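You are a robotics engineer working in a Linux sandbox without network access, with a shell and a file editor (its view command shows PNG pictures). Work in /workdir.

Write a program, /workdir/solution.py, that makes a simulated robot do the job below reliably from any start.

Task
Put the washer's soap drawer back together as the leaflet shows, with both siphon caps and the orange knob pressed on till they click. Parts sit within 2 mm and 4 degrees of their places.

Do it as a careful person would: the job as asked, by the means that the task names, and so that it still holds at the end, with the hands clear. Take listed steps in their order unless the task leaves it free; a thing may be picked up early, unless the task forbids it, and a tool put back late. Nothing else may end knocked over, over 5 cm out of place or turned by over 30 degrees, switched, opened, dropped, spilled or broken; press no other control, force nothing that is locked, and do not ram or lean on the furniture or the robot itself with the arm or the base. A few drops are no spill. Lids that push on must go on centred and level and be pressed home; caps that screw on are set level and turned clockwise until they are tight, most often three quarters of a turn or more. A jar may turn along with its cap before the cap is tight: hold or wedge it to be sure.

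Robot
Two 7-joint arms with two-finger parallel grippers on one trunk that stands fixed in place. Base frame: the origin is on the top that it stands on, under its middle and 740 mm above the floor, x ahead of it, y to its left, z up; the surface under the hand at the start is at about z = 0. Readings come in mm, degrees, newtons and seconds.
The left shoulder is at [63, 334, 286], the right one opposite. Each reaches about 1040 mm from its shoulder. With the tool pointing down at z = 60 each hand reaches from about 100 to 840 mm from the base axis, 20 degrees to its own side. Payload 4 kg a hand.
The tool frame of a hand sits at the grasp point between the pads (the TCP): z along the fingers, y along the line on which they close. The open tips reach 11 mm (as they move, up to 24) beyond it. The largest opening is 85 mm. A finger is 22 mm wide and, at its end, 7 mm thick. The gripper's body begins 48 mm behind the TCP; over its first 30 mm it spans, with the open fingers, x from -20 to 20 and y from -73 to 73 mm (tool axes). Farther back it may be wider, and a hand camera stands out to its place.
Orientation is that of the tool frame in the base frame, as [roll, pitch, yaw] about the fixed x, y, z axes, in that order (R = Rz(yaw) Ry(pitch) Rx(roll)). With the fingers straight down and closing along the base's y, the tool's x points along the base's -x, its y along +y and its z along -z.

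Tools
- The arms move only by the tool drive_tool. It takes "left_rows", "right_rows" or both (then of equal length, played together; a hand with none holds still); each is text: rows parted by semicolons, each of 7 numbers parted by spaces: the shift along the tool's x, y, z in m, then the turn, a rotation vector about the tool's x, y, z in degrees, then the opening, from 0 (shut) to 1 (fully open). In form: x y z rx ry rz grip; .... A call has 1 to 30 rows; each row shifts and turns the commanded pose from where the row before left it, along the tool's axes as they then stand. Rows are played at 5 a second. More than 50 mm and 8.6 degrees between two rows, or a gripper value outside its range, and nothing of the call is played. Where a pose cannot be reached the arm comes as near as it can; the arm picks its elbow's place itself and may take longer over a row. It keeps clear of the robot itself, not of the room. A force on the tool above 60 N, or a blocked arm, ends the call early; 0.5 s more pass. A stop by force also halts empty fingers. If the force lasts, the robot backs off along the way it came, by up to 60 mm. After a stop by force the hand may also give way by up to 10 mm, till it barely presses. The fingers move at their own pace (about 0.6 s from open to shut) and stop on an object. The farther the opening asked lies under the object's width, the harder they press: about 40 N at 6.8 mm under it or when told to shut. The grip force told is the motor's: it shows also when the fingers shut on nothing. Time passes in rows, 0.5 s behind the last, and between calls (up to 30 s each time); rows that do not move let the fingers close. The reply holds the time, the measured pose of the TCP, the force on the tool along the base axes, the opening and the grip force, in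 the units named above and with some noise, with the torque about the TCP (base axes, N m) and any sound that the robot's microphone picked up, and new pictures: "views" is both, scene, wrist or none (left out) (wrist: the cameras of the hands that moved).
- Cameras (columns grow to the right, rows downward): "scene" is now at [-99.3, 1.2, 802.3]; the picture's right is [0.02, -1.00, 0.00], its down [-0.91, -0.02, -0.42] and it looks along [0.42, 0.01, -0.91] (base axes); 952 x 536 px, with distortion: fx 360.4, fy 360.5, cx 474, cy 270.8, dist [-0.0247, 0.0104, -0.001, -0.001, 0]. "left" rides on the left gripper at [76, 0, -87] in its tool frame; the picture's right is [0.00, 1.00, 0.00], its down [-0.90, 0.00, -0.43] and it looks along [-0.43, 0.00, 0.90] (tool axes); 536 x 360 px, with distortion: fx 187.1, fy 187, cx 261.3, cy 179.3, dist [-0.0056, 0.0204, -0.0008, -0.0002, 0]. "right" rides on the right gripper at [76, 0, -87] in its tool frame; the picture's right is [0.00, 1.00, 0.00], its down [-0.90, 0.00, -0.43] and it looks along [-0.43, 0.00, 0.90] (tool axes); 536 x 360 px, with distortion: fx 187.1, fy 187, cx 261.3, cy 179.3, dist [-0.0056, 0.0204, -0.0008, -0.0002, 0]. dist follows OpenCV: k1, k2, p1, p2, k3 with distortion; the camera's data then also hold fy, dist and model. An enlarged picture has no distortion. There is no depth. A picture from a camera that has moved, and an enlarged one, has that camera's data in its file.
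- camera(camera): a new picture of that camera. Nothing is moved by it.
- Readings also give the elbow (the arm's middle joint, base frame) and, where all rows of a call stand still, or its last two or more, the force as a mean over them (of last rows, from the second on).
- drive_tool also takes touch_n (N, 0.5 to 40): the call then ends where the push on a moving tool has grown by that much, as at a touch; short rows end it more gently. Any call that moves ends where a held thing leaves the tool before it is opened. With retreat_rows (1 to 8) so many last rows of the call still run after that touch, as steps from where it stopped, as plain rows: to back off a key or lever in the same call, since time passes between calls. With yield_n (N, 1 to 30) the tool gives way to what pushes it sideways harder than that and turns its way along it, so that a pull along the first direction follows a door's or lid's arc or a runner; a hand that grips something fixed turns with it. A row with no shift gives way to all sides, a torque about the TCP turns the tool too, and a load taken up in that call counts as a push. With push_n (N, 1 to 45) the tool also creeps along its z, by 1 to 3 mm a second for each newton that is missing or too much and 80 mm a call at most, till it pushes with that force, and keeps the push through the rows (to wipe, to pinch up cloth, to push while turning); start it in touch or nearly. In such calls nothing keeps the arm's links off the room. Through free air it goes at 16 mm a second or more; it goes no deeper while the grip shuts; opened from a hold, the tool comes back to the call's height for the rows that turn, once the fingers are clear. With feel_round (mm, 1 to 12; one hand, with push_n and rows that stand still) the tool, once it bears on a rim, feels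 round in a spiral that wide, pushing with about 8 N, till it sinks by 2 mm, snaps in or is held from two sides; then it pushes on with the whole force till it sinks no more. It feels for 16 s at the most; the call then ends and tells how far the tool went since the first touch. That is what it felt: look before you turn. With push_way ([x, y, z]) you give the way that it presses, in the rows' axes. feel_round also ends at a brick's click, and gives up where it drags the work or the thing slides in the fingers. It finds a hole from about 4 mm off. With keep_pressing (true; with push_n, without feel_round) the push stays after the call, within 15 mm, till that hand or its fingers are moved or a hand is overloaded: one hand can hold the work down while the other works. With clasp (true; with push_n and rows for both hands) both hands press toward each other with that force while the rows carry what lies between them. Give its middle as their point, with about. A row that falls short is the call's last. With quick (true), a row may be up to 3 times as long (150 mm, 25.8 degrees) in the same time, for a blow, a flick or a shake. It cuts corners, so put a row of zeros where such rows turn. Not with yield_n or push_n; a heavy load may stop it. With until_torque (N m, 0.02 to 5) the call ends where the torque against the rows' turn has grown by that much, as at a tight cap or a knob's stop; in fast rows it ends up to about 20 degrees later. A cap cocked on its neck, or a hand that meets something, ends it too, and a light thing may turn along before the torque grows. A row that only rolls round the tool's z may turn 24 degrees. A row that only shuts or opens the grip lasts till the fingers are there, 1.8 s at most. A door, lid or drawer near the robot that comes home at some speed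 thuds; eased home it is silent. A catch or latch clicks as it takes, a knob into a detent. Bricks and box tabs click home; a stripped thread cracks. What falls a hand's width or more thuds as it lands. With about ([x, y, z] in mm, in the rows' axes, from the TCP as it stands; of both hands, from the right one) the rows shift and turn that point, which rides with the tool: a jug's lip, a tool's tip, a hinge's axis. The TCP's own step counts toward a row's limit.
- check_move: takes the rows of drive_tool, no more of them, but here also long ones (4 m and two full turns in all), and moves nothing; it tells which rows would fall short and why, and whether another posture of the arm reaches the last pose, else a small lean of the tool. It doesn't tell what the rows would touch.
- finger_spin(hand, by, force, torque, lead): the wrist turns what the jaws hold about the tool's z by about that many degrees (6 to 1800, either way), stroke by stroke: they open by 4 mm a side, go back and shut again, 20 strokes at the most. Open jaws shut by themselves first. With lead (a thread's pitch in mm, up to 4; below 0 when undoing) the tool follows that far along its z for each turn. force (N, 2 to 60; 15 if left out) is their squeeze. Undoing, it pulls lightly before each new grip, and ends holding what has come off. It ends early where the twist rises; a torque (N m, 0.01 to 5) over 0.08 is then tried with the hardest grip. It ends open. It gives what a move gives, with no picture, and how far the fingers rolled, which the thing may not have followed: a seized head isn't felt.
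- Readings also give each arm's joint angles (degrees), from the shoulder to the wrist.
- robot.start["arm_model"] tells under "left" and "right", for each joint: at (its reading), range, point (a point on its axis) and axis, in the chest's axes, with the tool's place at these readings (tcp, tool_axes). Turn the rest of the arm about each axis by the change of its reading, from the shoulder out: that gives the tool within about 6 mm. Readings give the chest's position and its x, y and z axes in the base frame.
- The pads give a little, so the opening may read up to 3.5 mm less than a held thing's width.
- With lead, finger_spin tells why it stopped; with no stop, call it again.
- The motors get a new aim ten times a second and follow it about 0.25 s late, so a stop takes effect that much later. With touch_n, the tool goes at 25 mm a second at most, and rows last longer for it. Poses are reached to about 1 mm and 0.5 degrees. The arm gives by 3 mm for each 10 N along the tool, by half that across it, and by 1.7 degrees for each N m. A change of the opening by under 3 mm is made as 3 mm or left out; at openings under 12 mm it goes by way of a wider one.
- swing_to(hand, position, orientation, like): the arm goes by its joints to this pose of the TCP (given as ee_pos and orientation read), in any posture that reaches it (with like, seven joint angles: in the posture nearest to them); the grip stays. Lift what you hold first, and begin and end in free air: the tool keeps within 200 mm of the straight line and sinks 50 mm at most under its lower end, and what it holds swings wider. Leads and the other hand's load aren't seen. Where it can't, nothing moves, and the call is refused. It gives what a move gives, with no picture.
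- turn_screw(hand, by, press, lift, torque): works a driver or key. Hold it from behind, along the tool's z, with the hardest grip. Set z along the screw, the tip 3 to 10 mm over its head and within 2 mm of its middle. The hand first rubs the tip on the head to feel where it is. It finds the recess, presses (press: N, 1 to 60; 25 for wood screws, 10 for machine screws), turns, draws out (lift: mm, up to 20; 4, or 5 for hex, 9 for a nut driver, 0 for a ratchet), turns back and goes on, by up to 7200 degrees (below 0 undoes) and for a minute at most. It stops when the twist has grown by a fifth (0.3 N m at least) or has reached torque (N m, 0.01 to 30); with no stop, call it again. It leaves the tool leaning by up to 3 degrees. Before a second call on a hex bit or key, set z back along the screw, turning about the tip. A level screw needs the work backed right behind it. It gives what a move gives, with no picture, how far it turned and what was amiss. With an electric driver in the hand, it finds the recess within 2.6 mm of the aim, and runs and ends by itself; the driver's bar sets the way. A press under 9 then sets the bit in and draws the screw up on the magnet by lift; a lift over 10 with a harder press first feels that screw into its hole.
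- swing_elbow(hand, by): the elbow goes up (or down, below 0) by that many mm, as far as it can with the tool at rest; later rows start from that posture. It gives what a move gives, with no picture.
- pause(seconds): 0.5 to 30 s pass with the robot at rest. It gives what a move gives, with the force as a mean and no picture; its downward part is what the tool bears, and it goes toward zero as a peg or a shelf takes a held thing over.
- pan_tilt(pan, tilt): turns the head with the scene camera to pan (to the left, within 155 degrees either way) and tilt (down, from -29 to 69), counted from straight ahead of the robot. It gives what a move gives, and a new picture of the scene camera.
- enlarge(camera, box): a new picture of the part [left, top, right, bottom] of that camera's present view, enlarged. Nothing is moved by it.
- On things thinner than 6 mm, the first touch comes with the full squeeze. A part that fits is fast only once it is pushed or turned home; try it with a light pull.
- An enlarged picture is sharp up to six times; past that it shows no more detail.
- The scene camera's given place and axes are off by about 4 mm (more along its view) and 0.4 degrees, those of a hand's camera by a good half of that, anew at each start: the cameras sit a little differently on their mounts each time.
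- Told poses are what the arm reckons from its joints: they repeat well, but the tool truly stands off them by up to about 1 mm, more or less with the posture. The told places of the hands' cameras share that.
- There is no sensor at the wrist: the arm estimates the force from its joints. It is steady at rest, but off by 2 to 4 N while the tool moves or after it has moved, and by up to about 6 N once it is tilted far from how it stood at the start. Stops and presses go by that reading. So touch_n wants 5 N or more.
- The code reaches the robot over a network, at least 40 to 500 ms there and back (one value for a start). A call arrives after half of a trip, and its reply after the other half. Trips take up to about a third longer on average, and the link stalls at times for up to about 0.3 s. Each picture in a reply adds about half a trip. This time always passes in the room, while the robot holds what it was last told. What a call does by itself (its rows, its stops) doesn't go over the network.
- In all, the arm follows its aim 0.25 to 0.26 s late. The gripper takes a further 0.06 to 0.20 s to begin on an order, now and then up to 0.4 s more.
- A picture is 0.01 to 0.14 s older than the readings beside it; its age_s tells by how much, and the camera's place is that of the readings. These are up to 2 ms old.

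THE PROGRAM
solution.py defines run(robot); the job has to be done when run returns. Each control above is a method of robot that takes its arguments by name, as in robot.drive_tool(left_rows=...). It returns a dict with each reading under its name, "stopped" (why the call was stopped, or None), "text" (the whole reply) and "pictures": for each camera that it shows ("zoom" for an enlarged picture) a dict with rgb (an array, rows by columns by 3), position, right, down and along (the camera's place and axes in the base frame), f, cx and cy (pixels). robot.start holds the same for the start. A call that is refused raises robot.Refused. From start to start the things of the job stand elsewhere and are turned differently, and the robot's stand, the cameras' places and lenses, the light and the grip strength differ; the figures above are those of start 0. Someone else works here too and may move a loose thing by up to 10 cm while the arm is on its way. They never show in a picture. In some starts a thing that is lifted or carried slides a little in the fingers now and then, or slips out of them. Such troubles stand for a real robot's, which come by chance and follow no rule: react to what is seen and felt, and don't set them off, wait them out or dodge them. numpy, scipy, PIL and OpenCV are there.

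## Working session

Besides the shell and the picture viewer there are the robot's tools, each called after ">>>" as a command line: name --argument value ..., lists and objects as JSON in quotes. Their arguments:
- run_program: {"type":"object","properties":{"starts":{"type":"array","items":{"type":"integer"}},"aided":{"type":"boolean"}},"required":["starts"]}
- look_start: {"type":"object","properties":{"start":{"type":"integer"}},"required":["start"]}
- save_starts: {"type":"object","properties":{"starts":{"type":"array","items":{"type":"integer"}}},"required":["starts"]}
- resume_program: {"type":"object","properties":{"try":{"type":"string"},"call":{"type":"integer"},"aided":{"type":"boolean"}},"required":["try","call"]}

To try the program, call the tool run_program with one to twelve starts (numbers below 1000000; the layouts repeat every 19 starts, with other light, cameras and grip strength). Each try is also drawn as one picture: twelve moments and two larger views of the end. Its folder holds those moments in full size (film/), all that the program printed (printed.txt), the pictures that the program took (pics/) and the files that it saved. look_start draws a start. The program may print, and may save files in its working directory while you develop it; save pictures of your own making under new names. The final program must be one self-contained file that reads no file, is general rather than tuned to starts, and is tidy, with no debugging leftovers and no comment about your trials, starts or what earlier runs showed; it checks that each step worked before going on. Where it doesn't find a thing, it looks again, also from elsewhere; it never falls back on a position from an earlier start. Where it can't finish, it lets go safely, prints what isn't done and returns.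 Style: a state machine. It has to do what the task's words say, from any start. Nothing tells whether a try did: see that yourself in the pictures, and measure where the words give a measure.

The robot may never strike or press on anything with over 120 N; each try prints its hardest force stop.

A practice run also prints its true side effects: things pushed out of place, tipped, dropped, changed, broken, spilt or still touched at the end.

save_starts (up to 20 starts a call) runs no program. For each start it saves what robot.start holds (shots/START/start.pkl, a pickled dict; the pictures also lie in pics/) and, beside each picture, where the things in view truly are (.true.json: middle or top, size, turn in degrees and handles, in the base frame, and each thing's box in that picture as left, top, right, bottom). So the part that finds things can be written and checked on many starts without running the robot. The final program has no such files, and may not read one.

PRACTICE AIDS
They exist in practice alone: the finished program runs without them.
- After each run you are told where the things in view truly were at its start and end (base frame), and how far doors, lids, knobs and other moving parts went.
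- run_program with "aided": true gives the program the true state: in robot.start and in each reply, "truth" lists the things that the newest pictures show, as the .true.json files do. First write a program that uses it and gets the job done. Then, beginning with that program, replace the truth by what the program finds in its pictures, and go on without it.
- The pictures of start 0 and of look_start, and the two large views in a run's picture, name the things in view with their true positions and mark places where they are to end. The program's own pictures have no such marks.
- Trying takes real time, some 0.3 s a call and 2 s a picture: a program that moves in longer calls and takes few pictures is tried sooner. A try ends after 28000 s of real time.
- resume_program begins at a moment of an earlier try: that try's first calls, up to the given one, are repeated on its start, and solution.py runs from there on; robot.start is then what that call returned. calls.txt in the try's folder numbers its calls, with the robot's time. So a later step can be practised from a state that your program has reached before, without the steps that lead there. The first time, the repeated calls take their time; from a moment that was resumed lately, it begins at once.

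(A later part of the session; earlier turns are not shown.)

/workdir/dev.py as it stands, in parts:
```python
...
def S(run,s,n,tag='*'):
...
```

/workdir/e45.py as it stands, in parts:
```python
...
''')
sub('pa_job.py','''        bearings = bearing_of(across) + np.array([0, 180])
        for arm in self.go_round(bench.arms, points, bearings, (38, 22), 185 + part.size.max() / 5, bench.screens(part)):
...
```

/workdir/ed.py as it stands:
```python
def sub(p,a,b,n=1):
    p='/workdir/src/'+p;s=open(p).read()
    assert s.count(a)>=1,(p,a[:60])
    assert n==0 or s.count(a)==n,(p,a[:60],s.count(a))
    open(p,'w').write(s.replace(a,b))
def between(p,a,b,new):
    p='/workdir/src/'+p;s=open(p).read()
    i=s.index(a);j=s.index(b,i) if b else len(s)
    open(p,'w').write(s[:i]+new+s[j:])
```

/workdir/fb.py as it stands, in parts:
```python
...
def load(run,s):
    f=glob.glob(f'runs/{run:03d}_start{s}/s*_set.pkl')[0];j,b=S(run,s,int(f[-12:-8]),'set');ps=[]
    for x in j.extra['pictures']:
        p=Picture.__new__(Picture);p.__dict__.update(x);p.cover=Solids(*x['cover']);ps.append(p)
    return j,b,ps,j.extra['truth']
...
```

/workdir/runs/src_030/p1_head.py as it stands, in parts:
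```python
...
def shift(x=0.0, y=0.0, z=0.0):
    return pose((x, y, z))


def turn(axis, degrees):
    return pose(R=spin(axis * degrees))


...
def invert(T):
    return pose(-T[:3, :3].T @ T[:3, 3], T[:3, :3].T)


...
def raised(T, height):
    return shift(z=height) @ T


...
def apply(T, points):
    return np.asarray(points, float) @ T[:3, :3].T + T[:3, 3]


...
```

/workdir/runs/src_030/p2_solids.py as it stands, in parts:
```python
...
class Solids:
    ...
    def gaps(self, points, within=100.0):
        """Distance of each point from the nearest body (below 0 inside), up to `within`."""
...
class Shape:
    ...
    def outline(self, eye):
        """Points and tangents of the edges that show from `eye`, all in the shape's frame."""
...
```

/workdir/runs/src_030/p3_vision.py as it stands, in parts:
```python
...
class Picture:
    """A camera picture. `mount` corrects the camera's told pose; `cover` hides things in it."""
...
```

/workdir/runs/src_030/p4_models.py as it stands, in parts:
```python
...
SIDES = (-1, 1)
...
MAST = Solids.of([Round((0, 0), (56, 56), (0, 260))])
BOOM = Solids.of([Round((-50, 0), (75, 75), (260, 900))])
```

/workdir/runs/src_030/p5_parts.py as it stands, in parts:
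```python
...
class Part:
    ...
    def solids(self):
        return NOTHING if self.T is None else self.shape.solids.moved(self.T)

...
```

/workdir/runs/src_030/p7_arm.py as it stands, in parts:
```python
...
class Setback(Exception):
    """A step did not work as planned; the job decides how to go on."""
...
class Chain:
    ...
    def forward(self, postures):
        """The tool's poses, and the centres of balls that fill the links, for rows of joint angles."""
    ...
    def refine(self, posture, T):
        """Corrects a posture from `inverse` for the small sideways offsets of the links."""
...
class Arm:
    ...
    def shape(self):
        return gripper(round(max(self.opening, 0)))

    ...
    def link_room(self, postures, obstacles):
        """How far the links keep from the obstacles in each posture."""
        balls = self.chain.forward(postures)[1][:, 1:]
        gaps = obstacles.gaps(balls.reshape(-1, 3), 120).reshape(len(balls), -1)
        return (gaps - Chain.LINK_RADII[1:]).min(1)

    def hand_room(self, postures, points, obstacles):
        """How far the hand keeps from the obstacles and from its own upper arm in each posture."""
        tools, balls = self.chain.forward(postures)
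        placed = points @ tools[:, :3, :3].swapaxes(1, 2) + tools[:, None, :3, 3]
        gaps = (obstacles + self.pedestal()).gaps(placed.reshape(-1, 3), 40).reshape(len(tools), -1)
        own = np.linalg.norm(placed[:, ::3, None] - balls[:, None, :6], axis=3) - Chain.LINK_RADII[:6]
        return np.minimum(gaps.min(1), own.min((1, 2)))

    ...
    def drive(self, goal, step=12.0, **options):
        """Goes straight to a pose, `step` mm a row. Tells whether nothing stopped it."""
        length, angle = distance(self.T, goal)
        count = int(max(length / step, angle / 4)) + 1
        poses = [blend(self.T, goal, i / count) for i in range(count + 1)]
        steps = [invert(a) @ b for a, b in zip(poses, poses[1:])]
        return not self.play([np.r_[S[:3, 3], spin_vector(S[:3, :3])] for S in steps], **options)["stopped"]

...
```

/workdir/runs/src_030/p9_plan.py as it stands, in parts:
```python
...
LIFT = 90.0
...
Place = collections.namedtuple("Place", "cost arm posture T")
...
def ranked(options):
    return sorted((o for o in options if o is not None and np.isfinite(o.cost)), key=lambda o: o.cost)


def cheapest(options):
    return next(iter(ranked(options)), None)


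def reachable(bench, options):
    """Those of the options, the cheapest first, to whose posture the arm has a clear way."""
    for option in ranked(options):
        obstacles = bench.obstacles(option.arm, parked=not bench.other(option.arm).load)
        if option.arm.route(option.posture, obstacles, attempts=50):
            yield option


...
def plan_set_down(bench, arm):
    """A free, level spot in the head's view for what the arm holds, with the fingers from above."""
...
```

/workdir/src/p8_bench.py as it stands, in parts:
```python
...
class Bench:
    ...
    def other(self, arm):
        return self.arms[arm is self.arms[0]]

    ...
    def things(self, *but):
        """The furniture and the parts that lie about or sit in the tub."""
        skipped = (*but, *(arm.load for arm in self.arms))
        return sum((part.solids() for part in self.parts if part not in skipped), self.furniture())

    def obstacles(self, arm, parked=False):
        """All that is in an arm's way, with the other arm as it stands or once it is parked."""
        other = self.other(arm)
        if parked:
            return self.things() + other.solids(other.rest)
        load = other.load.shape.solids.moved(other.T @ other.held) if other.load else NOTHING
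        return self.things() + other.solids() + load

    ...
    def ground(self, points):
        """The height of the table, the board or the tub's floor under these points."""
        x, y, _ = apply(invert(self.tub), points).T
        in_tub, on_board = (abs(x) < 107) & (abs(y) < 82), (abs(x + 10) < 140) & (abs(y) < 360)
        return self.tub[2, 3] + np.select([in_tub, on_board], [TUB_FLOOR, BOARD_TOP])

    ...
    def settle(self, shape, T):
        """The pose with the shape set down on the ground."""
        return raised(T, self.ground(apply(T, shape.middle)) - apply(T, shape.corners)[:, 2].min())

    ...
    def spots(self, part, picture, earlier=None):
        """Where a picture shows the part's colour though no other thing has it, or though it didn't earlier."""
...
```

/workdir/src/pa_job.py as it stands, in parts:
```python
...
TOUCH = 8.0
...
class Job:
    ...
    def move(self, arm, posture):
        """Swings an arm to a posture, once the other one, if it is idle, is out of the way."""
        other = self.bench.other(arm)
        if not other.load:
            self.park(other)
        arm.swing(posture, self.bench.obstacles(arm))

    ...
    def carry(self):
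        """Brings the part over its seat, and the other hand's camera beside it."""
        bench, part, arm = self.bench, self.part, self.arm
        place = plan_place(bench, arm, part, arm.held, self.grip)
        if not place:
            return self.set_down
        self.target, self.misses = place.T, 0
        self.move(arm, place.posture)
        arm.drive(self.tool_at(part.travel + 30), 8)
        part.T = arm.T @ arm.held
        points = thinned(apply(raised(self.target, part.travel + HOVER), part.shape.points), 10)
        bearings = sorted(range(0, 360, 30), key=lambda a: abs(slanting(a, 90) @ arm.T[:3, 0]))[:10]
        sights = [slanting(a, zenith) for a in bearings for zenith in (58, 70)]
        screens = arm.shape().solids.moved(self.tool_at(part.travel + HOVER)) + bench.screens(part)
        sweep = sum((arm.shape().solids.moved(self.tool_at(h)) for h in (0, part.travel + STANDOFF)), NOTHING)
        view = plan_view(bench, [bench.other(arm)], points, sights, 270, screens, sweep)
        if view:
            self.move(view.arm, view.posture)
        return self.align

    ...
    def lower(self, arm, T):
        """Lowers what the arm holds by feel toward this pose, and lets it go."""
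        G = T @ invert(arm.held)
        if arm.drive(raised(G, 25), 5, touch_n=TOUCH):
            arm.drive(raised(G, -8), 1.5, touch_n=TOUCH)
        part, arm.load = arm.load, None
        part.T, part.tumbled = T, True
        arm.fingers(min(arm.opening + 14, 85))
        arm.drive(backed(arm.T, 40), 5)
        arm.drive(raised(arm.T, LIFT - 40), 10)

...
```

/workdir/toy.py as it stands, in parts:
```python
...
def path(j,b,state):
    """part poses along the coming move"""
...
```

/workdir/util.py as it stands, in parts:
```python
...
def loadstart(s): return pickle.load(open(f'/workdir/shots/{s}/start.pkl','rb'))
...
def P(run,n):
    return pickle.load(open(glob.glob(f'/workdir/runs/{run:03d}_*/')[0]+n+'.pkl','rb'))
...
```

```bash
cd /workdir; cat src/p9_plan.py
```

```text
# ------------------------------------------------------------------- planning

STANDOFF = 75.0
LIFT = 90.0
HOVER = 8.0
SIGHT = unit((-0.3, 0, 0.954))

View = collections.namedtuple("View", "cost arm posture")
Pick = collections.namedtuple("Pick", "cost arm posture grip opening")
Place = collections.namedtuple("Place", "cost arm posture T")
HandOver = collections.namedtuple("HandOver", "cost grip giving taking")


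def ranked(options):
    return sorted((o for o in options if o is not None and np.isfinite(o.cost)), key=lambda o: o.cost)


def cheapest(options):
    return next(iter(ranked(options)), None)


def reachable(bench, options):
    """Those of the options, the cheapest first, to whose posture the arm has a clear way."""
    for option in ranked(options):
        obstacles = bench.obstacles(option.arm, parked=not bench.other(option.arm).load)
        if option.arm.route(option.posture, obstacles, attempts=50):
            yield option


def room(opening, poses, solids):
    """The least gap between the hand, at these poses, and the solids."""
    points = gripper(round(opening)).points
    return solids.gaps(np.vstack([apply(T, points) for T in poses]), 12).min()


def approach(G):
    return [backed(G, length) for length in (0, 8, 20, 40, STANDOFF)]


def slanting(azimuth, zenith):
    """A line of sight that looks down at this angle from plumb, toward this bearing."""
    return spin(Z * azimuth) @ spin(-Y * zenith) @ -Z


def plan_view(bench, arms, points, sights, reach, screens=NOTHING, keep_off=NOTHING):
    """The arm and posture whose camera best sees these points; `sights` come in order of liking."""
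    centre, views = points.mean(0), []
    for arm in arms:
        hand = thinned(arm.shape().points, 14)
        obstacles = bench.obstacles(arm, parked=not bench.other(arm).load) + keep_off
        for rank, sight in enumerate(sights):
            eye = centre - sight * reach
            blind = rank / 3 + 6 * screens.hide(points, eye).mean()
            aimed = Rotation.align_vectors([sight], [SIGHT])[0].as_matrix()
            options = []
            for roll in range(0, 360, 30):
                R = spin(sight * roll) @ aimed
                T = pose(eye - R @ arm.camera[:3, 3], R)
                if obstacles.gaps(apply(T, hand), 40).min() > 25:
                    cost, posture = arm.posture([T], obstacles)
                    options.append(View(cost + blind + angle_between(R[:, 2], -Z) / 60, arm, posture))
            views.append(cheapest(options))
    return next(reachable(bench, views), None)


def plan_place(bench, arm, part, held, grip):
    """The best way for this arm to bring the part, held so, down onto its seat."""
    things, obstacles = bench.things(part), bench.obstacles(arm, parked=True)
    options = []
    for angle in range(0, 360, 30) if part.round else (0,):
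        T = bench.seat(part) @ turn(Z, angle)
        G = T @ invert(held)
        gap = room(grip.opening(8), [G], things) if G[2, 2] < -0.7 else 0
        if gap > 1:
            cost, posture = arm.posture([raised(G, part.travel + STANDOFF), G], obstacles, arm.rest)
            options.append(Place(cost + 4 / gap + angle_between(G[:3, 2], -Z) / 30, arm, posture, T))
    return cheapest(options)


@functools.lru_cache(maxsize=None)
def hands_apart(giving, taking):
    """The least gap between two hands while one takes a part from the other."""
    def gap(grip, slack, other):
        moving, still = gripper(round(grip.opening(slack))), gripper(round(other.width))
        poses = [invert(other.T) @ T for T in approach(grip.T)]
        return min(still.solids.gaps(np.vstack([apply(T, moving.points) for T in poses]), 12).min(),
                   moving.solids.gaps(apply(invert(poses[0]), still.points), 12).min())

    first = gap(taking, 12, giving)
    return first if first < 1 else min(first, gap(giving, 10, taking))


def plan_meeting(bench, giver, giving, taking):
    """Where two hands, leaning toward each other like a V, pass a part with these grips."""
    taker, things = bench.other(giver), bench.things()
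    a, b = giving.T[:3, 2], taking.T[:3, 2]
    across = unit(b - a)
    downs = [unit(a + b)] if angle_between(a, b) < 150 else [s * giving.T[:3, i] for s in SIDES for i in (0, 1)]
    side = np.sign(giver.chain.shoulder[1])
    meeting = (giving.T[:3, 3] + taking.T[:3, 3]) / 2
    options = [(abs(yaw) / 45 + abs(tilt) / 30 + abs(lean) / 40 + (y == 0) + z / 200, down, yaw, tilt, lean, y, z)
               for down in downs for yaw in (0, -30, 30, -60, 60) for tilt in (0, -20, 20) for lean in (0, 25, -25)
               for y in (-180, 180, 0) for z in (150, 220)]
    found = None
    for liking, down, yaw, tilt, lean, y, z in sorted(options, key=lambda option: option[0])[:120]:
        if found and liking + 4 > found.cost:
            break
        wanted = spin(Z * yaw) @ spin(Y * -lean) @ spin(X * tilt)
        R = wanted @ Rotation.align_vectors([side * Y, -Z], [across, down], [10, 1])[0].as_matrix()
        T = pose(apply(bench.tub, (0, y, z)) - R @ meeting, R)
        G, H = T @ giving.T, T @ taking.T
        if min(room(giving.width, [G], things), room(taking.width, [H], things)) < 12:
            continue
        cost, first = giver.posture([G, backed(G, STANDOFF)], things + taker.solids(taker.rest), giver.rest)
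        if first is not None:
            more, second = taker.posture([backed(H, STANDOFF), H], things + giver.solids(first), taker.rest)
            found = cheapest([found, HandOver(liking + cost + more, taking, first, second)])
    return found


def plan_hand_over(bench, giver, part, giving, places):
    """The best way to pass the part to a placing grip of the other hand; `places` keeps what was planned."""
    taker = bench.other(giver)
    grips = [g for g in part.grips if g.placing and angle_between(g.T[:3, 2], giving.T[:3, 2]) > 55]
    grips = [(g.cost + 6 / hands_apart(giving, g), g) for g in grips if hands_apart(giving, g) > 2]
    options = []
    for cost, grip in sorted(grips, key=lambda option: option[0])[:8]:
        if (taker, grip) not in places:
            places[taker, grip] = plan_place(bench, taker, part, invert(grip.T), grip)
        meeting = places[taker, grip] and plan_meeting(bench, giver, giving, grip)
        if meeting:
            options.append(meeting._replace(cost=meeting.cost + cost + places[taker, grip].cost))
        if len(options) == 2:
            break
    return cheapest(options)


def clear_picks(bench, part, grips):
    """The clear ways to lift the part with these grips."""
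    things, itself, clear = bench.things(part), part.solids(), []
    for grip in grips:
        G = part.T @ grip.entry
        slant = angle_between(G[:3, 2], -Z)
        if slant > 65 or room(grip.span, [backed(G, 1)], things) < 1:
            continue
        choices = []
        for slack in (14, 7, 4):
            opening = grip.opening(grip.span - grip.width + slack)
            gap = room(opening, approach(backed(G, 1)), things)
            if gap > 1 and (grip.span == grip.width or room(opening, approach(G), itself) > 1):
                choices.append((12 / slack + 4 / min(gap, 6), opening))
        if choices:
            repeats = sum(distance(G, T)[0] < 10 and abs(G[:3, 1] @ T[:3, 1]) > 0.9 for T in part.tried)
            clear.append((min(choices)[0] + grip.cost + slant / 30 + 3 * repeats, grip, min(choices)[1]))
    picks = []
    obstacles = {arm: bench.obstacles(arm, parked=True) for arm in bench.arms}
    for (cost, grip, opening), arm in itertools.product(sorted(clear, key=lambda option: option[0]), bench.arms):
        G = part.T @ grip.entry
        more, posture = arm.posture([backed(G, STANDOFF), G, raised(G, LIFT)], obstacles[arm], arm.rest)
        if posture is not None:
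            picks.append(Pick(cost + more, arm, posture, grip, opening))
        if len(picks) == 60:
            break
    return picks


def plan_pick(bench, part):
    """The best pick from which the part can go on to its seat, directly or by the other hand; else any."""
    picks, places, options = clear_picks(bench, part, part.grips), {}, []
    if len(picks) < 10:
        picks += clear_picks(bench, part, filter(None, itertools.islice(rough_grips(part), 4000)))
    for pick in reachable(bench, [pick for pick in picks if pick.grip.placing]):
        place = plan_place(bench, pick.arm, part, invert(pick.grip.T), pick.grip)
        options += [pick._replace(cost=pick.cost + place.cost)] if place else []
        if len(options) == 4:
            break
    for pick in () if options else itertools.islice(reachable(bench, picks), 30):
        hand_over = plan_hand_over(bench, pick.arm, part, pick.grip, places)
        options += [pick._replace(cost=pick.cost + hand_over.cost)] if hand_over else []
        if len(options) == 3:
            break
    return cheapest(options) or next(reachable(bench, picks), None)


def plan_set_down(bench, arm):
    """A free, level spot in the head's view for what the arm holds, with the fingers from above."""
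    part, things, obstacles = arm.load, bench.things(), bench.obstacles(arm)
    tall = things.high[:, 2] > BOARD_TOP + 2
    beside = Solids(things.planes[tall], things.corners[tall])
    spots = apply(bench.tub, [(x, y, 20) for x in range(-240, 101, 20) for y in range(-340, 441, 20)])
    screens = sum((a.solids(a.rest) for a in bench.arms), beside)
    spots = spots[~screens.hide(spots, bench.head.eye, 15)]
    off_board, near_robot = bench.ground(spots) < 5, ramp(spots[:, 0], 200, 100)
    costs = (np.linalg.norm(spots - arm.T[:3, 3], axis=1) / 300 + off_board + 2 * near_robot
             - beside.gaps(spots, part.size.max() / 2 + 50) / 20)
    outward = -arm.held[2, :3]
    axis = np.argmax(np.abs(outward))
    lying = pose(R=Rotation.align_vectors([Z], [np.eye(3)[axis] * np.sign(outward[axis])])[0].as_matrix())
    options = []
    for index, angle in itertools.product(np.argsort(costs)[:150], range(0, 360, 30)):
        T = bench.settle(part.shape, shift(*spots[index]) @ turn(Z, angle) @ lying @ shift(*-part.shape.middle))
        G = T @ invert(arm.held)
        around = np.vstack([apply(T, part.shape.corners) + 15 * s * way for s in SIDES for way in (X, Y)])
        if np.ptp(bench.ground(around)) == 0 and (gap := beside.gaps(apply(G, arm.outline()), 30).min()) > 6:
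            cost, posture = arm.posture([raised(G, LIFT), G], obstacles)
            options += [Place(cost + costs[index] + 40 / gap, arm, posture, T)] if posture is not None else []
        if len(options) == 40:
            break
    return next(reachable(bench, options), None)
```

```bash
cd /workdir; sed -n 75,312p src/p7_arm.py
```

```text
        postures = np.atleast_2d(postures)
        G, joints = np.tile(np.eye(4), (len(postures), 1, 1)), []
        for point, axis, angles in zip(self.points, self.axes, postures.T):
            joints.append(G[:, :3, :3] @ point + G[:, :3, 3])
            rotation = np.tile(np.eye(4), (len(postures), 1, 1))
            rotation[:, :3, :3] = Rotation.from_rotvec(np.outer(angles, axis), degrees=True).as_matrix()
            rotation[:, :3, 3] = point - rotation[:, :3, :3] @ point
            G = G @ rotation
        balls = np.concatenate([np.linspace(joints[1], joints[3], 6), np.linspace(joints[3], joints[5], 5)[1:]])
        return G @ self.tool, balls.swapaxes(0, 1)

    def inverse(self, T):
        """Joint angles for a tool pose, for each swivel of the elbow, and their room to the limits."""
        line = T[:3, 3] - self.hand * T[:3, 2] - self.shoulder
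        span, u = np.linalg.norm(line), unit(line)
        bend = np.arccos(np.clip((span ** 2 - self.upper ** 2 - self.fore ** 2) / (2 * self.upper * self.fore), -1, 1))
        up = unit(Z - u * u[2])
        along = np.clip((span ** 2 + self.upper ** 2 - self.fore ** 2) / (2 * span * self.upper), -1, 1)
        out = np.outer(np.cos(self.SWIVELS), up) + np.outer(np.sin(self.SWIVELS), np.cross(u, up))
        z = along * u + np.sqrt(1 - along ** 2) * out
        x = np.sqrt(1 - along ** 2) * u - along * out
        shoulder = np.stack([x, np.cross(z, x), z], 2)
        wrist = (shoulder @ spin(Y * np.degrees(bend))).swapaxes(1, 2) @ T[:3, :3] @ self.tool[:3, :3].T
        elbow = np.full((len(z), 1), np.degrees(bend))
        postures = np.vstack([np.hstack([a, elbow, b]) for a in zyz(shoulder) for b in zyz(wrist)])
        postures = (postures * self.axes.sum(1) + 180) % 360 - 180
        leeway = np.minimum(postures - self.limits[:, 0], self.limits[:, 1] - postures) * self.LEEWAY_WEIGHTS
        return postures, np.minimum(leeway.min(1), postures[:, 3] - 15)

    def refine(self, posture, T):
        """Corrects a posture from `inverse` for the small sideways offsets of the links."""
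        for _ in range(3):
            tools = self.forward(posture + np.vstack([np.zeros(7), np.eye(7)]) / 10)[0]
            misses = np.c_[tools[:, :3, 3] - T[:3, 3], 5 * spin_vector(tools[:, :3, :3] @ T[:3, :3].T)]
            posture = posture - np.linalg.lstsq(10 * (misses[1:] - misses[0]).T, misses[0], rcond=None)[0]
        return posture


class Arm:
    """One arm: its readings, its camera and its moves.

    `held` is the pose of its `load` in the tool frame. `whim` blurs the costs of
    its postures, so that a step that failed is tried in another way.
    """

    REST = {"left": (-35, 0, 0, 80, 0, 100, 0), "right": (0, 0, 0, 80, 0, 100, 0)}

    def __init__(self, robot, name):
        self.robot, self.name = robot, name
        self.chain = Chain(robot.start["arm_model"][name], np.array(robot.start["chest position"]))
        self.rest = np.array(self.REST[name], float)
        self.load = self.held = None
        self.clicked = self.popped = False
        self.whim, self.random = 0.0, np.random.default_rng(0)
        self.read(robot.start)
        self.asked = 85.0
        self.view = Picture(robot.start["pictures"][name])
        self.camera = invert(self.T) @ self.view.told

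    def read(self, reply):
        self.T = pose(reply[self.name + "_ee_pos"],
                      Rotation.from_euler("xyz", reply[self.name + "_orientation"], degrees=True).as_matrix())
        self.joints = np.array(reply[self.name + "_joint angles"], float)
        self.opening = reply[self.name + "_width"]
        heard = reply["text"].partition("heard:")[2].partition("\n")[0]
        self.clicked |= "snap" in heard or "click" in heard
        self.popped |= "pop" in heard
        if self.load and self.opening < self.asked + 0.8:
            self.load.lose(self.T @ self.held)
            self.load = None
            raise Setback("it slipped out of the fingers")
        if self.load and "left the tool" in str(reply["stopped"]):
            self.fingers(self.asked)
        return reply

    def stands_at(self, posture):
        tools, balls = self.chain.forward([self.joints, posture])
        return np.abs(balls[0] - balls[1]).max() < 10 and max(distance(*tools)) < 3

    def shape(self):
        return gripper(round(max(self.opening, 0)))

    def pedestal(self):
        return rod(self.chain.shoulder * (1, 1, 0), self.chain.shoulder, 66)

    def solids(self, joints=None):
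        """The whole arm as it stands, or in another posture."""
        tools, balls = self.chain.forward(self.joints if joints is None else joints)
        tool = self.T if joints is None else tools[0]
        return (self.shape().solids.moved(tool) + self.pedestal()
                + rod(balls[0, 0], balls[0, 5], 55) + rod(balls[0, 5], balls[0, -1], 50))

    def outline(self):
        """Points on the hand and on what it holds, in the tool frame."""
        points = self.shape().points
        if self.load:
            points = np.vstack([points, apply(self.held, self.load.shape.points)])
        return thinned(points, 14)

    # -- planning

    def link_room(self, postures, obstacles):
        """How far the links keep from the obstacles in each posture."""
        balls = self.chain.forward(postures)[1][:, 1:]
        gaps = obstacles.gaps(balls.reshape(-1, 3), 120).reshape(len(balls), -1)
        return (gaps - Chain.LINK_RADII[1:]).min(1)

    def hand_room(self, postures, points, obstacles):
        """How far the hand keeps from the obstacles and from its own upper arm in each posture."""
        tools, balls = self.chain.forward(postures)
        placed = points @ tools[:, :3, :3].swapaxes(1, 2) + tools[:, None, :3, 3]
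        gaps = (obstacles + self.pedestal()).gaps(placed.reshape(-1, 3), 40).reshape(len(tools), -1)
        own = np.linalg.norm(placed[:, ::3, None] - balls[:, None, :6], axis=3) - Chain.LINK_RADII[:6]
        return np.minimum(gaps.min(1), own.min((1, 2)))

    def posture(self, poses, obstacles, start=None):
        """Cost and joint angles of the best posture for the first pose that can drive on through the others."""
        postures, leeway = self.chain.inverse(poses[0])
        paths = [postures]
        for T in poses[1:]:
            following, more = self.chain.inverse(T)
            leeway = np.where(np.abs(following - paths[-1]).max(1) < 60, np.minimum(leeway, more), -1)
            paths.append(following)
        swivel = np.tile(np.abs(Chain.SWIVELS), 4)
        travel = np.abs(postures - (self.joints if start is None else start))
        wrist_flipped = postures[:, 5] < 0
        costs = travel.max(1) / 120 + travel.sum(1) / 600 + swivel + 6 / np.maximum(leeway, 0.1) + 3 * wrist_flipped
        valid = np.flatnonzero(leeway > 3)
        if not len(valid):
            return np.inf, None
        clear = self.link_room(np.vstack([p[valid] for p in paths]), obstacles).reshape(len(paths), -1).min(0)
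        costs = np.where(clear > 18, costs[valid] + 30 / np.maximum(clear, 1), np.inf)
        pick = np.argmin(costs)
        if not np.isfinite(costs[pick]):
            return np.inf, None
        return costs[pick] + self.whim * self.random.random(), self.chain.refine(postures[valid[pick]], poses[0])

    def route(self, goal, obstacles, detour=0, attempts=400):
        """Postures that lead to the goal by straight, clear joint moves, or None. Each `detour` gives others."""
        points = self.outline()
        ends = np.array([self.joints, goal])
        at_ends = self.hand_room(ends, points, obstacles)
        if at_ends[1] < 3:
            return None
        links, hand = min(15, self.link_room(ends, obstacles).min() - 3), min(22, at_ends.min() - 2)

        def clear(a, b):
            between = np.linspace(a, b, int(np.abs(b - a).max() / 2) + 2)
            return all(self.link_room(postures, obstacles).min() > links
                       and self.hand_room(postures, points, obstacles).min() > hand
                       for postures in (between[2::5], between) if len(postures))

        if not detour and clear(*ends):
            return [goal]
        random = np.random.default_rng(detour)
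        from_start, from_goal = [], []
        for attempt in range(attempts):
            centre = (ends.mean(0), ends[0], ends[1], (ends.mean(0) + self.rest) / 2)[attempt % 4]
            scatter = 6 + 4 * detour + attempt / 10
            via = np.clip(centre + scatter * random.normal(size=7), *(self.chain.limits + (8, -8)).T)
            if self.link_room(via, obstacles)[0] < 25 or self.hand_room(via, points, obstacles)[0] < 35:
                continue
            first, last = clear(ends[0], via), clear(via, goal)
            if first and last:
                return [via, goal]
            if first or last:
                for other in (from_goal if first else from_start)[-2:] if attempt > 60 else ():
                    if clear(via, other):
                        return [via, other, goal] if first else [other, via, goal]
                (from_start if first else from_goal).append(via)
        return None

    # -- moving

    def swing(self, goal, obstacles):
        """Goes to a posture through free air; where the robot refuses a route, it tries others."""
        for attempt in range(3):
            if self.stands_at(goal):
                return
            route = self.route(goal, obstacles, attempt)
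            if route is None:
                break
            if all(self._swing_straight(posture) for posture in route):
                return
        raise Setback(f"the {self.name} arm finds no clear way")

    def _swing_straight(self, goal):
        """Swings the joints evenly, in halves if the move is wide or is refused. Tells whether it got there."""
        tools = self.chain.forward(np.linspace(self.joints, goal, 21))[0]
        places, heights = tools[:, :3, 3], tools[:, 2, 3]
        bow = np.linalg.norm(places - np.linspace(places[0], places[-1], 21), axis=1).max()
        turning = sum(distance(a, b)[1] for a, b in zip(tools, tools[1:]))
        if bow < 140 and turning < 110 and heights.min() > min(heights[0], heights[-1]) - 30:
            try:
                reply = self.robot.swing_to(hand=self.name, position=places[-1].tolist(),
                                            orientation=roll_pitch_yaw(tools[-1]), like=goal.tolist())
            except self.robot.Refused:
                if np.abs(goal - self.joints).max() < 15:
                    return False
            else:
                if self.read(reply)["stopped"]:
                    raise Setback(f"a swing was stopped: {reply['stopped']}")
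                return True
        return self._swing_straight((self.joints + goal) / 2) and self._swing_straight(goal)

    def play(self, rows, **options):
        """Plays rows of shift (mm) and turn at the opening last asked for."""
        for first in range(0, len(rows), 30):
            text = "; ".join(" ".join(f"{v:.6f}" for v in (*np.divide(row[:3], 1000), *row[3:], self.asked / 85))
                             for row in rows[first:first + 30])
            reply = self.read(self.robot.drive_tool(**{self.name + "_rows": text}, **options))
            if reply["stopped"]:
                break
        return reply

    def drive(self, goal, step=12.0, **options):
        """Goes straight to a pose, `step` mm a row. Tells whether nothing stopped it."""
        length, angle = distance(self.T, goal)
        count = int(max(length / step, angle / 4)) + 1
        poses = [blend(self.T, goal, i / count) for i in range(count + 1)]
        steps = [invert(a) @ b for a, b in zip(poses, poses[1:])]
        return not self.play([np.r_[S[:3, 3], spin_vector(S[:3, :3])] for S in steps], **options)["stopped"]

    def trim(self, goal, probes, tolerance=0.5):
        """Nudges the tool till these points of the tool frame lie, seen from above, as they do at the goal."""
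        for _ in range(8):
            misses = apply(self.T, probes) - apply(goal, probes)
            if np.linalg.norm(misses * (1, 1, 0.3), axis=1).max() < tolerance and distance(self.T, goal)[1] < 0.6:
                break
            self.drive(blend(self.T, goal, 0.8) if distance(self.T, goal)[0] < 1.5 else goal, 4)
            tolerance *= 1.07

    def fingers(self, opening):
        self.asked = float(opening)
        self.play([np.zeros(6)])

    def press(self, force):
        self.play([np.zeros(6)] * 6, push_n=force)
```

View /workdir/runs/030_start458/d0135_load_blue_siphon_cap.jpg

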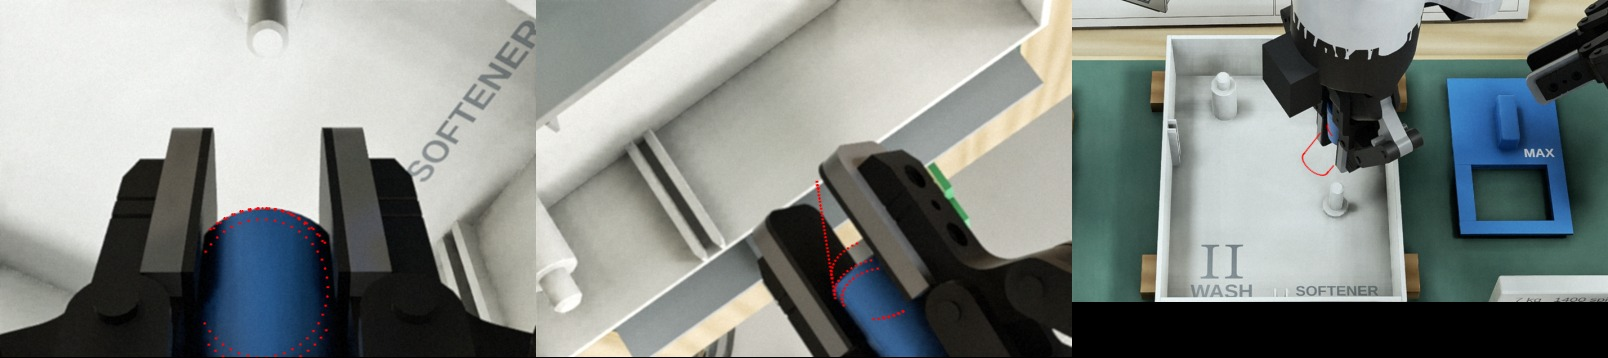

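```bash
cd /workdir; grep -A2 "^#12[0-9] \|^#13[6-9] \|^#14[0-9] \|^#15[0-9] " runs/030_start458/all.txt | grep -v "^--" | cut -c1-175 | awk '/^#/{printf "%s\n",substr($0,1,70)} /^    l/{print}' | tail -56; sed -n 1,74p src/p7_arm.py | grep -v '^$' | sed -n 30,70p
```

```text
#123 241.8 swing_to {'hand': 'right', 'like': [18.9, 11.45, 0.25, 101.
    l [331.6, 192.5, 157.3] [131.8, -0.1, 0.0] q [-22.9, 26.8, -4.8, 135.0, -57.0, 54.3, 67.8] F [-0.3, -1.1, -1.7] w 20.7
#124 244.8 swing_to {'hand': 'right', 'like': [0.0, 0.0, 0.0, 80.0, 0.
    l [331.6, 192.4, 157.3] [131.8, -0.1, 0.0] q [-22.9, 26.8, -4.8, 135.0, -57.0, 54.3, 67.8] F [-0.3, -1.0, -1.6] w 20.7
#125 249.3 swing_to {'hand': 'left', 'like': [55.691298005157975, 28.7
    l [318.8, -52.7, 166.8] [179.9, 0.0, -59.9] q [55.5, 28.8, -0.3, 95.7, 0.1, 55.5, 4.1] F [-0.7, 1.0, -0.7] w 18.9
#126 251.2 drive_tool ['left_rows']
    l [318.4, -51.9, 122.0] [179.9, 0.0, -59.9] q [55.3, 32.5, -0.6, 99.1, 0.2, 48.3, 3.9] F [0.2, 0.5, 2.5] w 18.9
#127 253.9 swing_to {'hand': 'right', 'like': [-4.645715709542083, 17.
    l [318.6, -52.1, 122.0] [179.9, 0.0, -59.9] q [55.3, 32.6, -0.6, 99.1, 0.2, 48.3, 3.9] F [0.4, 0.6, 2.3] w 18.9
#128 256.4 swing_to {'hand': 'right', 'like': [-19.091431419084167, 34
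    l [318.6, -52.1, 122.0] [179.9, 0.0, -59.9] q [55.3, 32.6, -0.6, 99.1, 0.2, 48.3, 3.9] F [0.2, 0.7, 2.5] w 18.9
#129 257.3 drive_tool ['left_rows']
    l [318.6, -52.0, 122.0] [179.9, 0.0, -59.9] q [55.3, 32.6, -0.6, 99.1, 0.2, 48.3, 3.9] F [0.4, 0.5, 2.4] w 18.9
#136 263.4 drive_tool ['left_rows']
    l [318.5, -51.9, 150.6] [179.9, 0.0, -59.9] q [55.2, 30.0, -0.7, 97.1, 0.3, 52.8, 3.8] F [0.8, 0.2, 0.7] w 18.9
#137 266.2 swing_to {'hand': 'right', 'like': [-9.25, 17.5, 0.55, 101.
    l [318.5, -51.9, 150.2] [179.9, 0.0, -59.9] q [55.2, 30.1, -0.7, 97.2, 0.3, 52.7, 3.8] F [0.8, 0.6, 0.6] w 18.9
#138 268.6 swing_to {'hand': 'right', 'like': [0.0, 0.0, 0.0, 80.0, 0.
    l [318.5, -51.9, 150.2] [179.9, 0.0, -59.9] q [55.2, 30.1, -0.7, 97.2, 0.3, 52.7, 3.8] F [0.9, 0.3, 0.6] w 18.9
#139 270.4 swing_to {'hand': 'left', 'like': [60.97719387508838, 25.70
    l [266.3, -206.1, 229.9] [177.9, -22.6, -70.2] q [62.3, 25.7, -6.9, 93.1, 0.0, 38.9, 2.7] F [0.1, 0.4, -3.0] w 18.9
#140 272.7 swing_to {'hand': 'left', 'like': [65.07213918495086, 42.04
    l [298.5, -262.9, 193.7] [177.2, -11.1, -64.5] q [65.0, 42.1, -3.7, 66.8, 0.4, 59.9, -2.9] F [0.5, 1.4, -0.5] w 18.9
#141 274.4 swing_to {'hand': 'left', 'like': [66.42213918495085, 50.24
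    l [307.3, -280.3, 170.2] [178.3, -5.6, -62.3] q [66.3, 50.3, -2.3, 53.9, 0.6, 70.1, -5.5] F [1.0, -0.5, 0.4] w 18.9
#142 276.0 swing_to {'hand': 'left', 'like': [72.16929285238317, 53.98
    l [303.3, -315.2, 130.5] [-174.6, -9.8, -67.7] q [72.2, 53.9, 0.7, 54.4, 6.2, 62.4, -7.0] F [0.4, 0.4, 0.2] w 18.9
#143 277.6 swing_to {'hand': 'left', 'like': [70.02213918495084, 56.14
    l [309.0, -302.9, 136.7] [-177.5, -5.1, -63.6] q [69.7, 56.1, -0.3, 47.8, 3.4, 71.4, -7.2] F [1.9, -1.7, -1.4] w 18.9
#144 281.3 swing_to {'hand': 'left', 'like': [71.91583624186406, 77.34
    l [360.8, -250.7, 116.3] [-159.8, 17.6, -76.1] q [72.2, 77.9, -2.3, 8.6, 24.7, 108.4, 11.0] F [0.8, -0.3, 1.8] w 18.9
#145 283.2 swing_to {'hand': 'left', 'like': [70.02213918495084, 68.14
    l [340.7, -275.8, 126.3] [-168.9, 7.6, -71.4] q [70.0, 68.1, -1.0, 24.8, 12.2, 94.5, 1.8] F [1.0, 1.0, -1.0] w 18.9
#146 285.4 drive_tool ['left_rows']
    l [340.8, -276.3, 148.4] [-168.8, 7.7, -71.4] q [70.1, 68.2, -0.8, 20.4, 12.2, 98.7, 2.8] F [-0.2, 1.4, 0.0] w 18.9
#147 318.9 drive_tool ['left_rows', 'touch_n']
    l [340.7, -275.6, 82.6] [-168.8, 7.7, -71.4] q [70.0, 69.5, -1.0, 29.7, 12.2, 88.4, 0.6] F [1.1, 0.9, 2.5] w 18.9
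#148 324.2 drive_tool ['left_rows', 'touch_n']
    l [340.0, -276.1, 49.7] [-168.8, 7.7, -71.4] q [70.1, 71.2, -0.9, 31.8, 12.2, 84.6, -0.2] F [1.5, 0.6, 0.7] w 18.9
#149 325.6 drive_tool ['left_rows']
    l [340.0, -276.2, 49.8] [-168.9, 7.6, -71.1] q [70.1, 71.2, -0.9, 31.7, 12.2, 84.7, -0.6] F [2.1, 1.0, 0.6] w 32.7
#150 327.9 drive_tool ['left_rows']
    l [334.2, -283.9, 88.5] [-168.9, 7.6, -71.1] q [70.8, 70.9, -0.9, 25.4, 12.0, 91.4, 0.2] F [0.4, -0.6, 0.0] w 32.7
#151 329.9 drive_tool ['left_rows']
    l [334.0, -283.7, 138.1] [-168.9, 7.7, -71.1] q [70.8, 70.1, -0.7, 18.2, 11.9, 99.3, 1.9] F [0.2, 1.0, -1.0] w 32.7
#152 332.7 swing_to {'hand': 'left', 'like': [73.10992260875949, 65.85
    l [360.2, -307.9, 172.1] [-160.3, 4.0, -84.5] q [73.7, 65.4, 2.0, 24.2, 18.2, 90.2, 12.4] F [1.3, 1.2, -0.1] w 32.7
#153 335.2 swing_to {'hand': 'left', 'like': [66.98187498601473, 64.00
    l [420.7, -31.6, 128.6] [-144.9, 44.3, -67.8] q [67.3, 63.9, 3.3, 56.9, 34.8, 99.2, 10.5] F [1.9, 0.1, 1.6] w 32.7
#154 337.5 swing_to {'hand': 'left', 'like': [60.26374997202947, 62.60
    l [425.2, 177.6, 216.6] [-81.1, 73.3, -9.5] q [60.5, 62.5, 2.9, 89.4, 52.7, 108.6, 7.2] F [2.3, 0.8, 1.2] w 32.7
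#155 340.6 swing_to {'hand': 'left', 'like': [12.75, 31.25, 1.45, 84.7
    l [394.8, 396.1, 301.7] [-150.7, 40.1, -6.5] q [13.0, 31.3, 1.8, 84.6, 26.3, 104.3, 3.5] F [0.5, 1.3, 0.1] w 32.7
#156 343.6 swing_to {'hand': 'left', 'like': [-35.0, 0.0, 0.0, 80.0, 0
    l [314.2, 507.2, 452.0] [180.0, -0.1, 34.9] q [-31.5, -0.1, 3.5, 80.1, 0.0, 100.0, 0.2] F [0.5, 1.3, -1.0] w 32.7
    z = unit(b - a)
    x = unit(np.cross(z, np.eye(3)[np.argmin(np.abs(z))]))
    body = Round((0, 0), (radius, radius), (-0.8 * radius, np.linalg.norm(b - a) + 0.8 * radius))
    return Solids.of([body]).moved(pose(a, np.stack([x, np.cross(z, x), z], 1)))
def zyz(R):
    """Both sets of z-y-z angles for each rotation matrix."""
    first = np.degrees(np.stack([np.arctan2(R[:, 1, 2], R[:, 0, 2]), np.arccos(np.clip(R[:, 2, 2], -1, 1)),
                                 np.arctan2(R[:, 2, 1], -R[:, 2, 0])], 1))
    return first, first * (1, -1, 1) + (180, 0, 180)
class Chain:
    """Kinematics of a seven-joint arm with a ball shoulder and a ball wrist."""
    SWIVELS = np.radians(np.arange(-75, 76, 15))
    LEEWAY_WEIGHTS = (0.3, 1, 0.3, 1.5, 0.3, 1, 0.4)
    LINK_RADII = np.array([58, 52, 52, 52, 52, 58, 52, 50, 50, 50])
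    def __init__(self, model, chest):
        points, axes = np.array(model["point"], float), unit(model["axis"])
        tool = pose(model["tcp"], np.array(model["tool_axes"]).T)
        for i in reversed(range(7)):
            back = shift(*points[i]) @ turn(axes[i], -model["at"][i]) @ shift(*-points[i])
            points[i + 1:], axes[i + 1:], tool = apply(back, points[i + 1:]), axes[i + 1:] @ back[:3, :3].T, back @ tool
        self.points, self.axes = points + chest, np.round(axes)
        self.tool = pose(tool[:3, 3] + chest, np.round(tool[:3, :3]))
        self.limits = np.array(model["range"], float)
        self.shoulder = np.r_[self.points[0, :2], self.points[1, 2]]
        self.upper, self.fore, self.hand = np.diff(np.r_[self.points[[1, 3, 5], 2], self.tool[2, 3]])
    def forward(self, postures):
        """The tool's poses, and the centres of balls that fill the links, for rows of joint angles."""
```

```bash
cd /workdir; ls runs/030_start458/s01[3-4]*; python3 - <<'E'
from dev import *
for n in (135,146):
    j,b=S(30,458,n,'recover');arm=j.arm;b.head=Picture(loadstart(458)['pictures']['scene'])
    if n==135:
        arm.T=raised(arm.T,28)
        o=b.other(arm);o.joints=o.rest;o.T=o.chain.forward(o.rest)[0][0]
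    opts=[]
    import dev
    r0=dev.reachable
    def spy(bench,options):
        opts.extend(options);return r0(bench,options)
    dev.reachable=spy
    pl=plan_set_down(b,arm);dev.reachable=r0
    print(n,len(opts),pl and (pl.T[:3,3],pl.posture),[(round(o.cost,1),o.T[:2,3].round().tolist()) for o in ranked(opts)[:40:6]])
    ob=b.obstacles(arm)
    print(' now',arm.link_room(arm.joints,ob),arm.hand_room(arm.joints,arm.outline(),ob))
    if pl: print(' goal',arm.link_room(pl.posture,ob),arm.hand_room(pl.posture,arm.outline(),ob),'vs other',arm.link_room(pl.posture,b.other(arm).solids()),arm.link_room(pl.posture,MAST+BOOM))
E
```

```text
runs/030_start458/s0135_recover.pkl
runs/030_start458/s0135_x.pkl
runs/030_start458/s0145_recover.pkl
runs/030_start458/s0145_x.pkl
runs/030_start458/s0146_give_up.pkl
runs/030_start458/s0146_recover.pkl
runs/030_start458/s0146_x.pkl
135 40 (array([430.48, 230.17,   9.02]), array([ 14.83,  22.24,   0.02, 112.09,  -0.18,  45.64,  15.29])) [(np.float64(0.8), [430.0, 230.0]), (np.float64(1.8), [430.0, 230.0]), (np.float64(4.3), [290.0, -330.0]), (np.float64(5.0), [310.0, -310.0]), (np.float64(5.1), [310.0, -290.0]), (np.float64(5.2), [310.0, -330.0]), (np.float64(5.4), [290.0, -290.0])]
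 now [62.] [29.84]
 goal [62.] [40.] vs other [62.] [62.]
146 40 None [(np.float64(3.8), [290.0, -330.0]), (np.float64(4.1), [290.0, -330.0]), (np.float64(4.6), [310.0, -310.0]), (np.float64(4.7), [310.0, -330.0]), (np.float64(4.8), [310.0, -290.0]), (np.float64(4.9), [290.0, -330.0]), (np.float64(5.3), [290.0, -310.0])]
 now [8.53] [13.32]
```

```bash
cd /workdir; python3 - <<'E'
from ed import *
sub('p9_plan.py','''    part, things, obstacles = arm.load, bench.things(), bench.obstacles(arm)
''','''    part, things = arm.load, bench.things()
    obstacles = bench.obstacles(arm, parked=not bench.other(arm).load)
''')
between('p9_plan.py','''    options = []
    for index, angle in itertools.product(np.argsort(costs)[:150]''',None,'''
    def place_at(index, angle):
        T = bench.settle(part.shape, shift(*spots[index]) @ turn(Z, angle) @ lying @ shift(*-part.shape.middle))
        G = T @ invert(arm.held)
        around = np.vstack([apply(T, part.shape.corners) + 15 * s * way for s in SIDES for way in (X, Y)])
        if np.ptp(bench.ground(around)) > 0 or (gap := beside.gaps(apply(G, arm.outline()), 30).min()) < 6:
            return None
        cost, posture = arm.posture([raised(G, LIFT), G], obstacles)
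        return Place(cost + costs[index] + 40 / gap, arm, posture, T)

    places = filter(None, (cheapest(place_at(i, angle) for angle in range(0, 360, 30)) for i in np.argsort(costs)))
    batches = (list(itertools.islice(places, 12)) for _ in range(3))
    return next((place for batch in batches for place in reachable(bench, batch)), None)
''')
sub('pa_job.py','''        if not place:
            raise Setback("there is no free spot")
''','''        if not place:
            self.move(arm, arm.rest)
            raise Setback("there is no free spot")
''')
sub('pa_job.py','arm.drive(raised(G, -8), 1.5, touch_n=TOUCH)','arm.drive(raised(G, -19), 1.5, touch_n=TOUCH)')
E
cat > sd.py <<'E'
from dev import *
import multiprocessing as mp
def one(f):
    run,s,n,tag=int(f[5:8]),int(f.split('start')[1].split('/')[0]),int(os.path.basename(f)[1:5]),os.path.basename(f)[6:-4]
    j,b=S(run,s,n,tag);arm=j.arm
    if not (arm and arm.load): return None
    if arm.T[2,3]<140:
        arm.T=raised(arm.T,150-arm.T[2,3]);arm.joints=arm.chain.refine(arm.joints,arm.T)
    t=time.process_time();pl=plan_set_down(b,arm)
    return run,s,n,arm.name,arm.load.name[:6],None if pl is None else (round(float(pl.cost),1),(pl.T@np.r_[arm.load.shape.middle,1])[:2].round().tolist()),round(time.process_time()-t,1)
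if __name__=='__main__':
    F=sorted(glob.glob('runs/030_start458/s*_recover.pkl'))+sorted(glob.glob('runs/030_start4[15]*/s*_insert.pkl'))+sorted(glob.glob('runs/0[13][089]_*/s*_set_down.pkl'))
    with mp.Pool(2) as P: R=[r for r in P.map(one,F,1) if r]
    print(len(R),'none',[r for r in R if r[5] is None],'slowest',sorted(R,key=lambda r:-r[-1])[:3],'dearest',sorted([r for r in R if r[5]],key=lambda r:-r[5][0])[:3]);print(R[:3])
E
python3 sd.py
```

```text
40 none [] slowest [(30, 458, 145, 'left', 'blue s', (2.7, [290.0, -270.0]), 2.0), (30, 458, 146, 'left', 'blue s', (2.7, [290.0, -270.0]), 1.9), (30, 458, 135, 'left', 'blue s', (0.9, [430.0, 230.0]), 1.0)] dearest [(30, 458, 145, 'left', 'blue s', (2.7, [290.0, -270.0]), 2.0), (30, 458, 146, 'left', 'blue s', (2.7, [290.0, -270.0]), 1.9), (30, 475, 63, 'right', 'yellow', (2.0, [210.0, -49.0]), 0.8)]
[(30, 458, 135, 'left', 'blue s', (0.9, [430.0, 230.0]), 1.0), (30, 458, 145, 'left', 'blue s', (2.7, [290.0, -270.0]), 2.0), (30, 458, 146, 'left', 'blue s', (2.7, [290.0, -270.0]), 1.9)]
```

```bash
cd /workdir; for d in runs/030_start*; do echo "$(basename $d) refused $(grep -c REFUSED $d/log.txt) backout $(grep -c BACK_OUT $d/log.txt) search $(grep -c ' SEARCH' $d/log.txt) slid $(grep -c SLID $d/log.txt) thud $(grep -c thud $d/log.txt) minload $(grep -o 'load sup [0-9.]*' $d/log.txt | sort | head -1 | cut -c10-) mincheck $(grep -o 'check sup [0-9.]*' $d/log.txt | sort | head -2 | cut -c11- | tr '\n' ' ') minpre $(grep -o 'pre sup [0-9.]*' $d/log.txt | sort | head -3 | cut -c9- | tr '\n' ' ') minmeas $(grep 'measure' $d/log.txt | grep -o 'sup [0-9.]*' | sort | head -2 | cut -c5- | tr '\n' ' ') $(tail -1 $d/log.txt | cut -d' ' -f4-)"; done; grep -B9 -A3 "laid down" runs/030_start475/log.txt | cut -c1-200
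```

```text
030_start209 refused 0 backout 0 search 1 slid 3 thud 0 minload 0.71 mincheck 0.00 0.72  minpre 0.02 0.56 0.80  minmeas 0.49 0.84  END real 1237 cpu 122 mem 246
030_start417 refused 2 backout 0 search 0 slid 0 thud 0 minload 0.78 mincheck 0.00 0.74  minpre 0.79 0.81 0.82  minmeas 0.80 0.80  END real 1179 cpu 81 mem 242
030_start418 refused 0 backout 0 search 0 slid 0 thud 0 minload 0.72 mincheck 0.00 0.73  minpre 0.68 0.77 0.78  minmeas 0.83 0.83  END real 1033 cpu 73 mem 243
030_start451 refused 0 backout 0 search 1 slid 0 thud 0 minload 0.70 mincheck 0.00 0.71  minpre 0.73 0.73 0.74  minmeas 0.53 0.81  END real 1150 cpu 85 mem 241
030_start458 refused 8 backout 0 search 0 slid 0 thud 0 minload 0.35 mincheck 0.76  minpre 0.74 0.80 0.81  minmeas 0.78 0.81  END real 478 cpu 67 mem 219
030_start475 refused 0 backout 1 search 0 slid 1 thud 0 minload 0.76 mincheck 0.00 0.74  minpre 0.06 0.77 0.79  minmeas 0.86 0.86  END real 1170 cpu 102 mem 240
030_start488 refused 0 backout 0 search 0 slid 0 thud 0 minload 0.68 mincheck 0.00 0.73  minpre 0.10 0.69 0.74  minmeas 0.71 0.83  END real 1074 cpu 87 mem 241
030_start499 refused 0 backout 0 search 0 slid 0 thud 0 minload 0.75 mincheck 0.00 0.73  minpre 0.00 0.72 0.76  minmeas 0.81 0.82  END real 1174 cpu 91 mem 240
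030_start511 refused 0 backout 0 search 0 slid 0 thud 0 minload 0.75 mincheck 0.00 0.72  minpre 0.47 0.75 0.77  minmeas 0.80 0.81  END real 1098 cpu 82 mem 235
030_start512 refused 2 backout 0 search 0 slid 0 thud 0 minload 0.76 mincheck 0.00 0.77  minpre 0.77 0.83 0.83  minmeas 0.80 0.81  END real 985 cpu 68 mem 240
030_start516 refused 0 backout 0 search 0 slid 0 thud 0 minload 0.75 mincheck 0.00 0.72  minpre 0.75 0.77 0.77  minmeas 0.77 0.81  END real 1083 cpu 79 mem 241
030_start538 refused 0 backout 0 search 0 slid 0 thud 0 minload 0.73 mincheck 0.00 0.69  minpre 0.72 0.79 0.79  minmeas 0.83 0.85  real 1256 cpu 72 mem 240
 106.8 #49    pick right cost 11.6 grip [-16.59   0.     8.   127.28   0.   127.28] 20.8 False skew [0. 0. 0.] open 35 slant 2 cpu 3
 115.8 #53    pre sup 0.82 n 209 chg [ 0.3  -0.4   0.01  0.    0.   -0.18] 
 115.8 #53 TAKE yellow siphon cap
 118.3 #55    pre sup 0.79 n 209 chg [ 0.05 -0.06  0.01  0.    0.   -0.11] 
 127.8 #60 HAND_OVER yellow siphon cap
 138.3 #63    load sup 0.85 n 155 chg [-10.17   0.09  -1.16  -0.    -0.04   0.2 ] drift [0.  0.  0.6] vs grip [ 0. -0. -0.  0.  0.  0.] w 19.2 SLID
 138.3 #63 HAND_OVER yellow siphon cap
 138.3 #63 SET_DOWN yellow siphon cap
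 154.1 #66    > drive_tool right {'touch_n': 8.0} stopped in row 21 (right hand): the force on the tool changed by as mu [] p [210.6, -50.8, 36.6] F [1.2, 0.6, -0.4] w 19.2
 159.4 #69 !! SETBACK laid down to be taken anew
 159.4 #69 RECOVER yellow siphon cap
 160.9 #70 LOCATE yellow siphon cap
 164.6 #72    at {'yellow': ([209, -53, 22], [211.0, -53.0, 19.0])}
```

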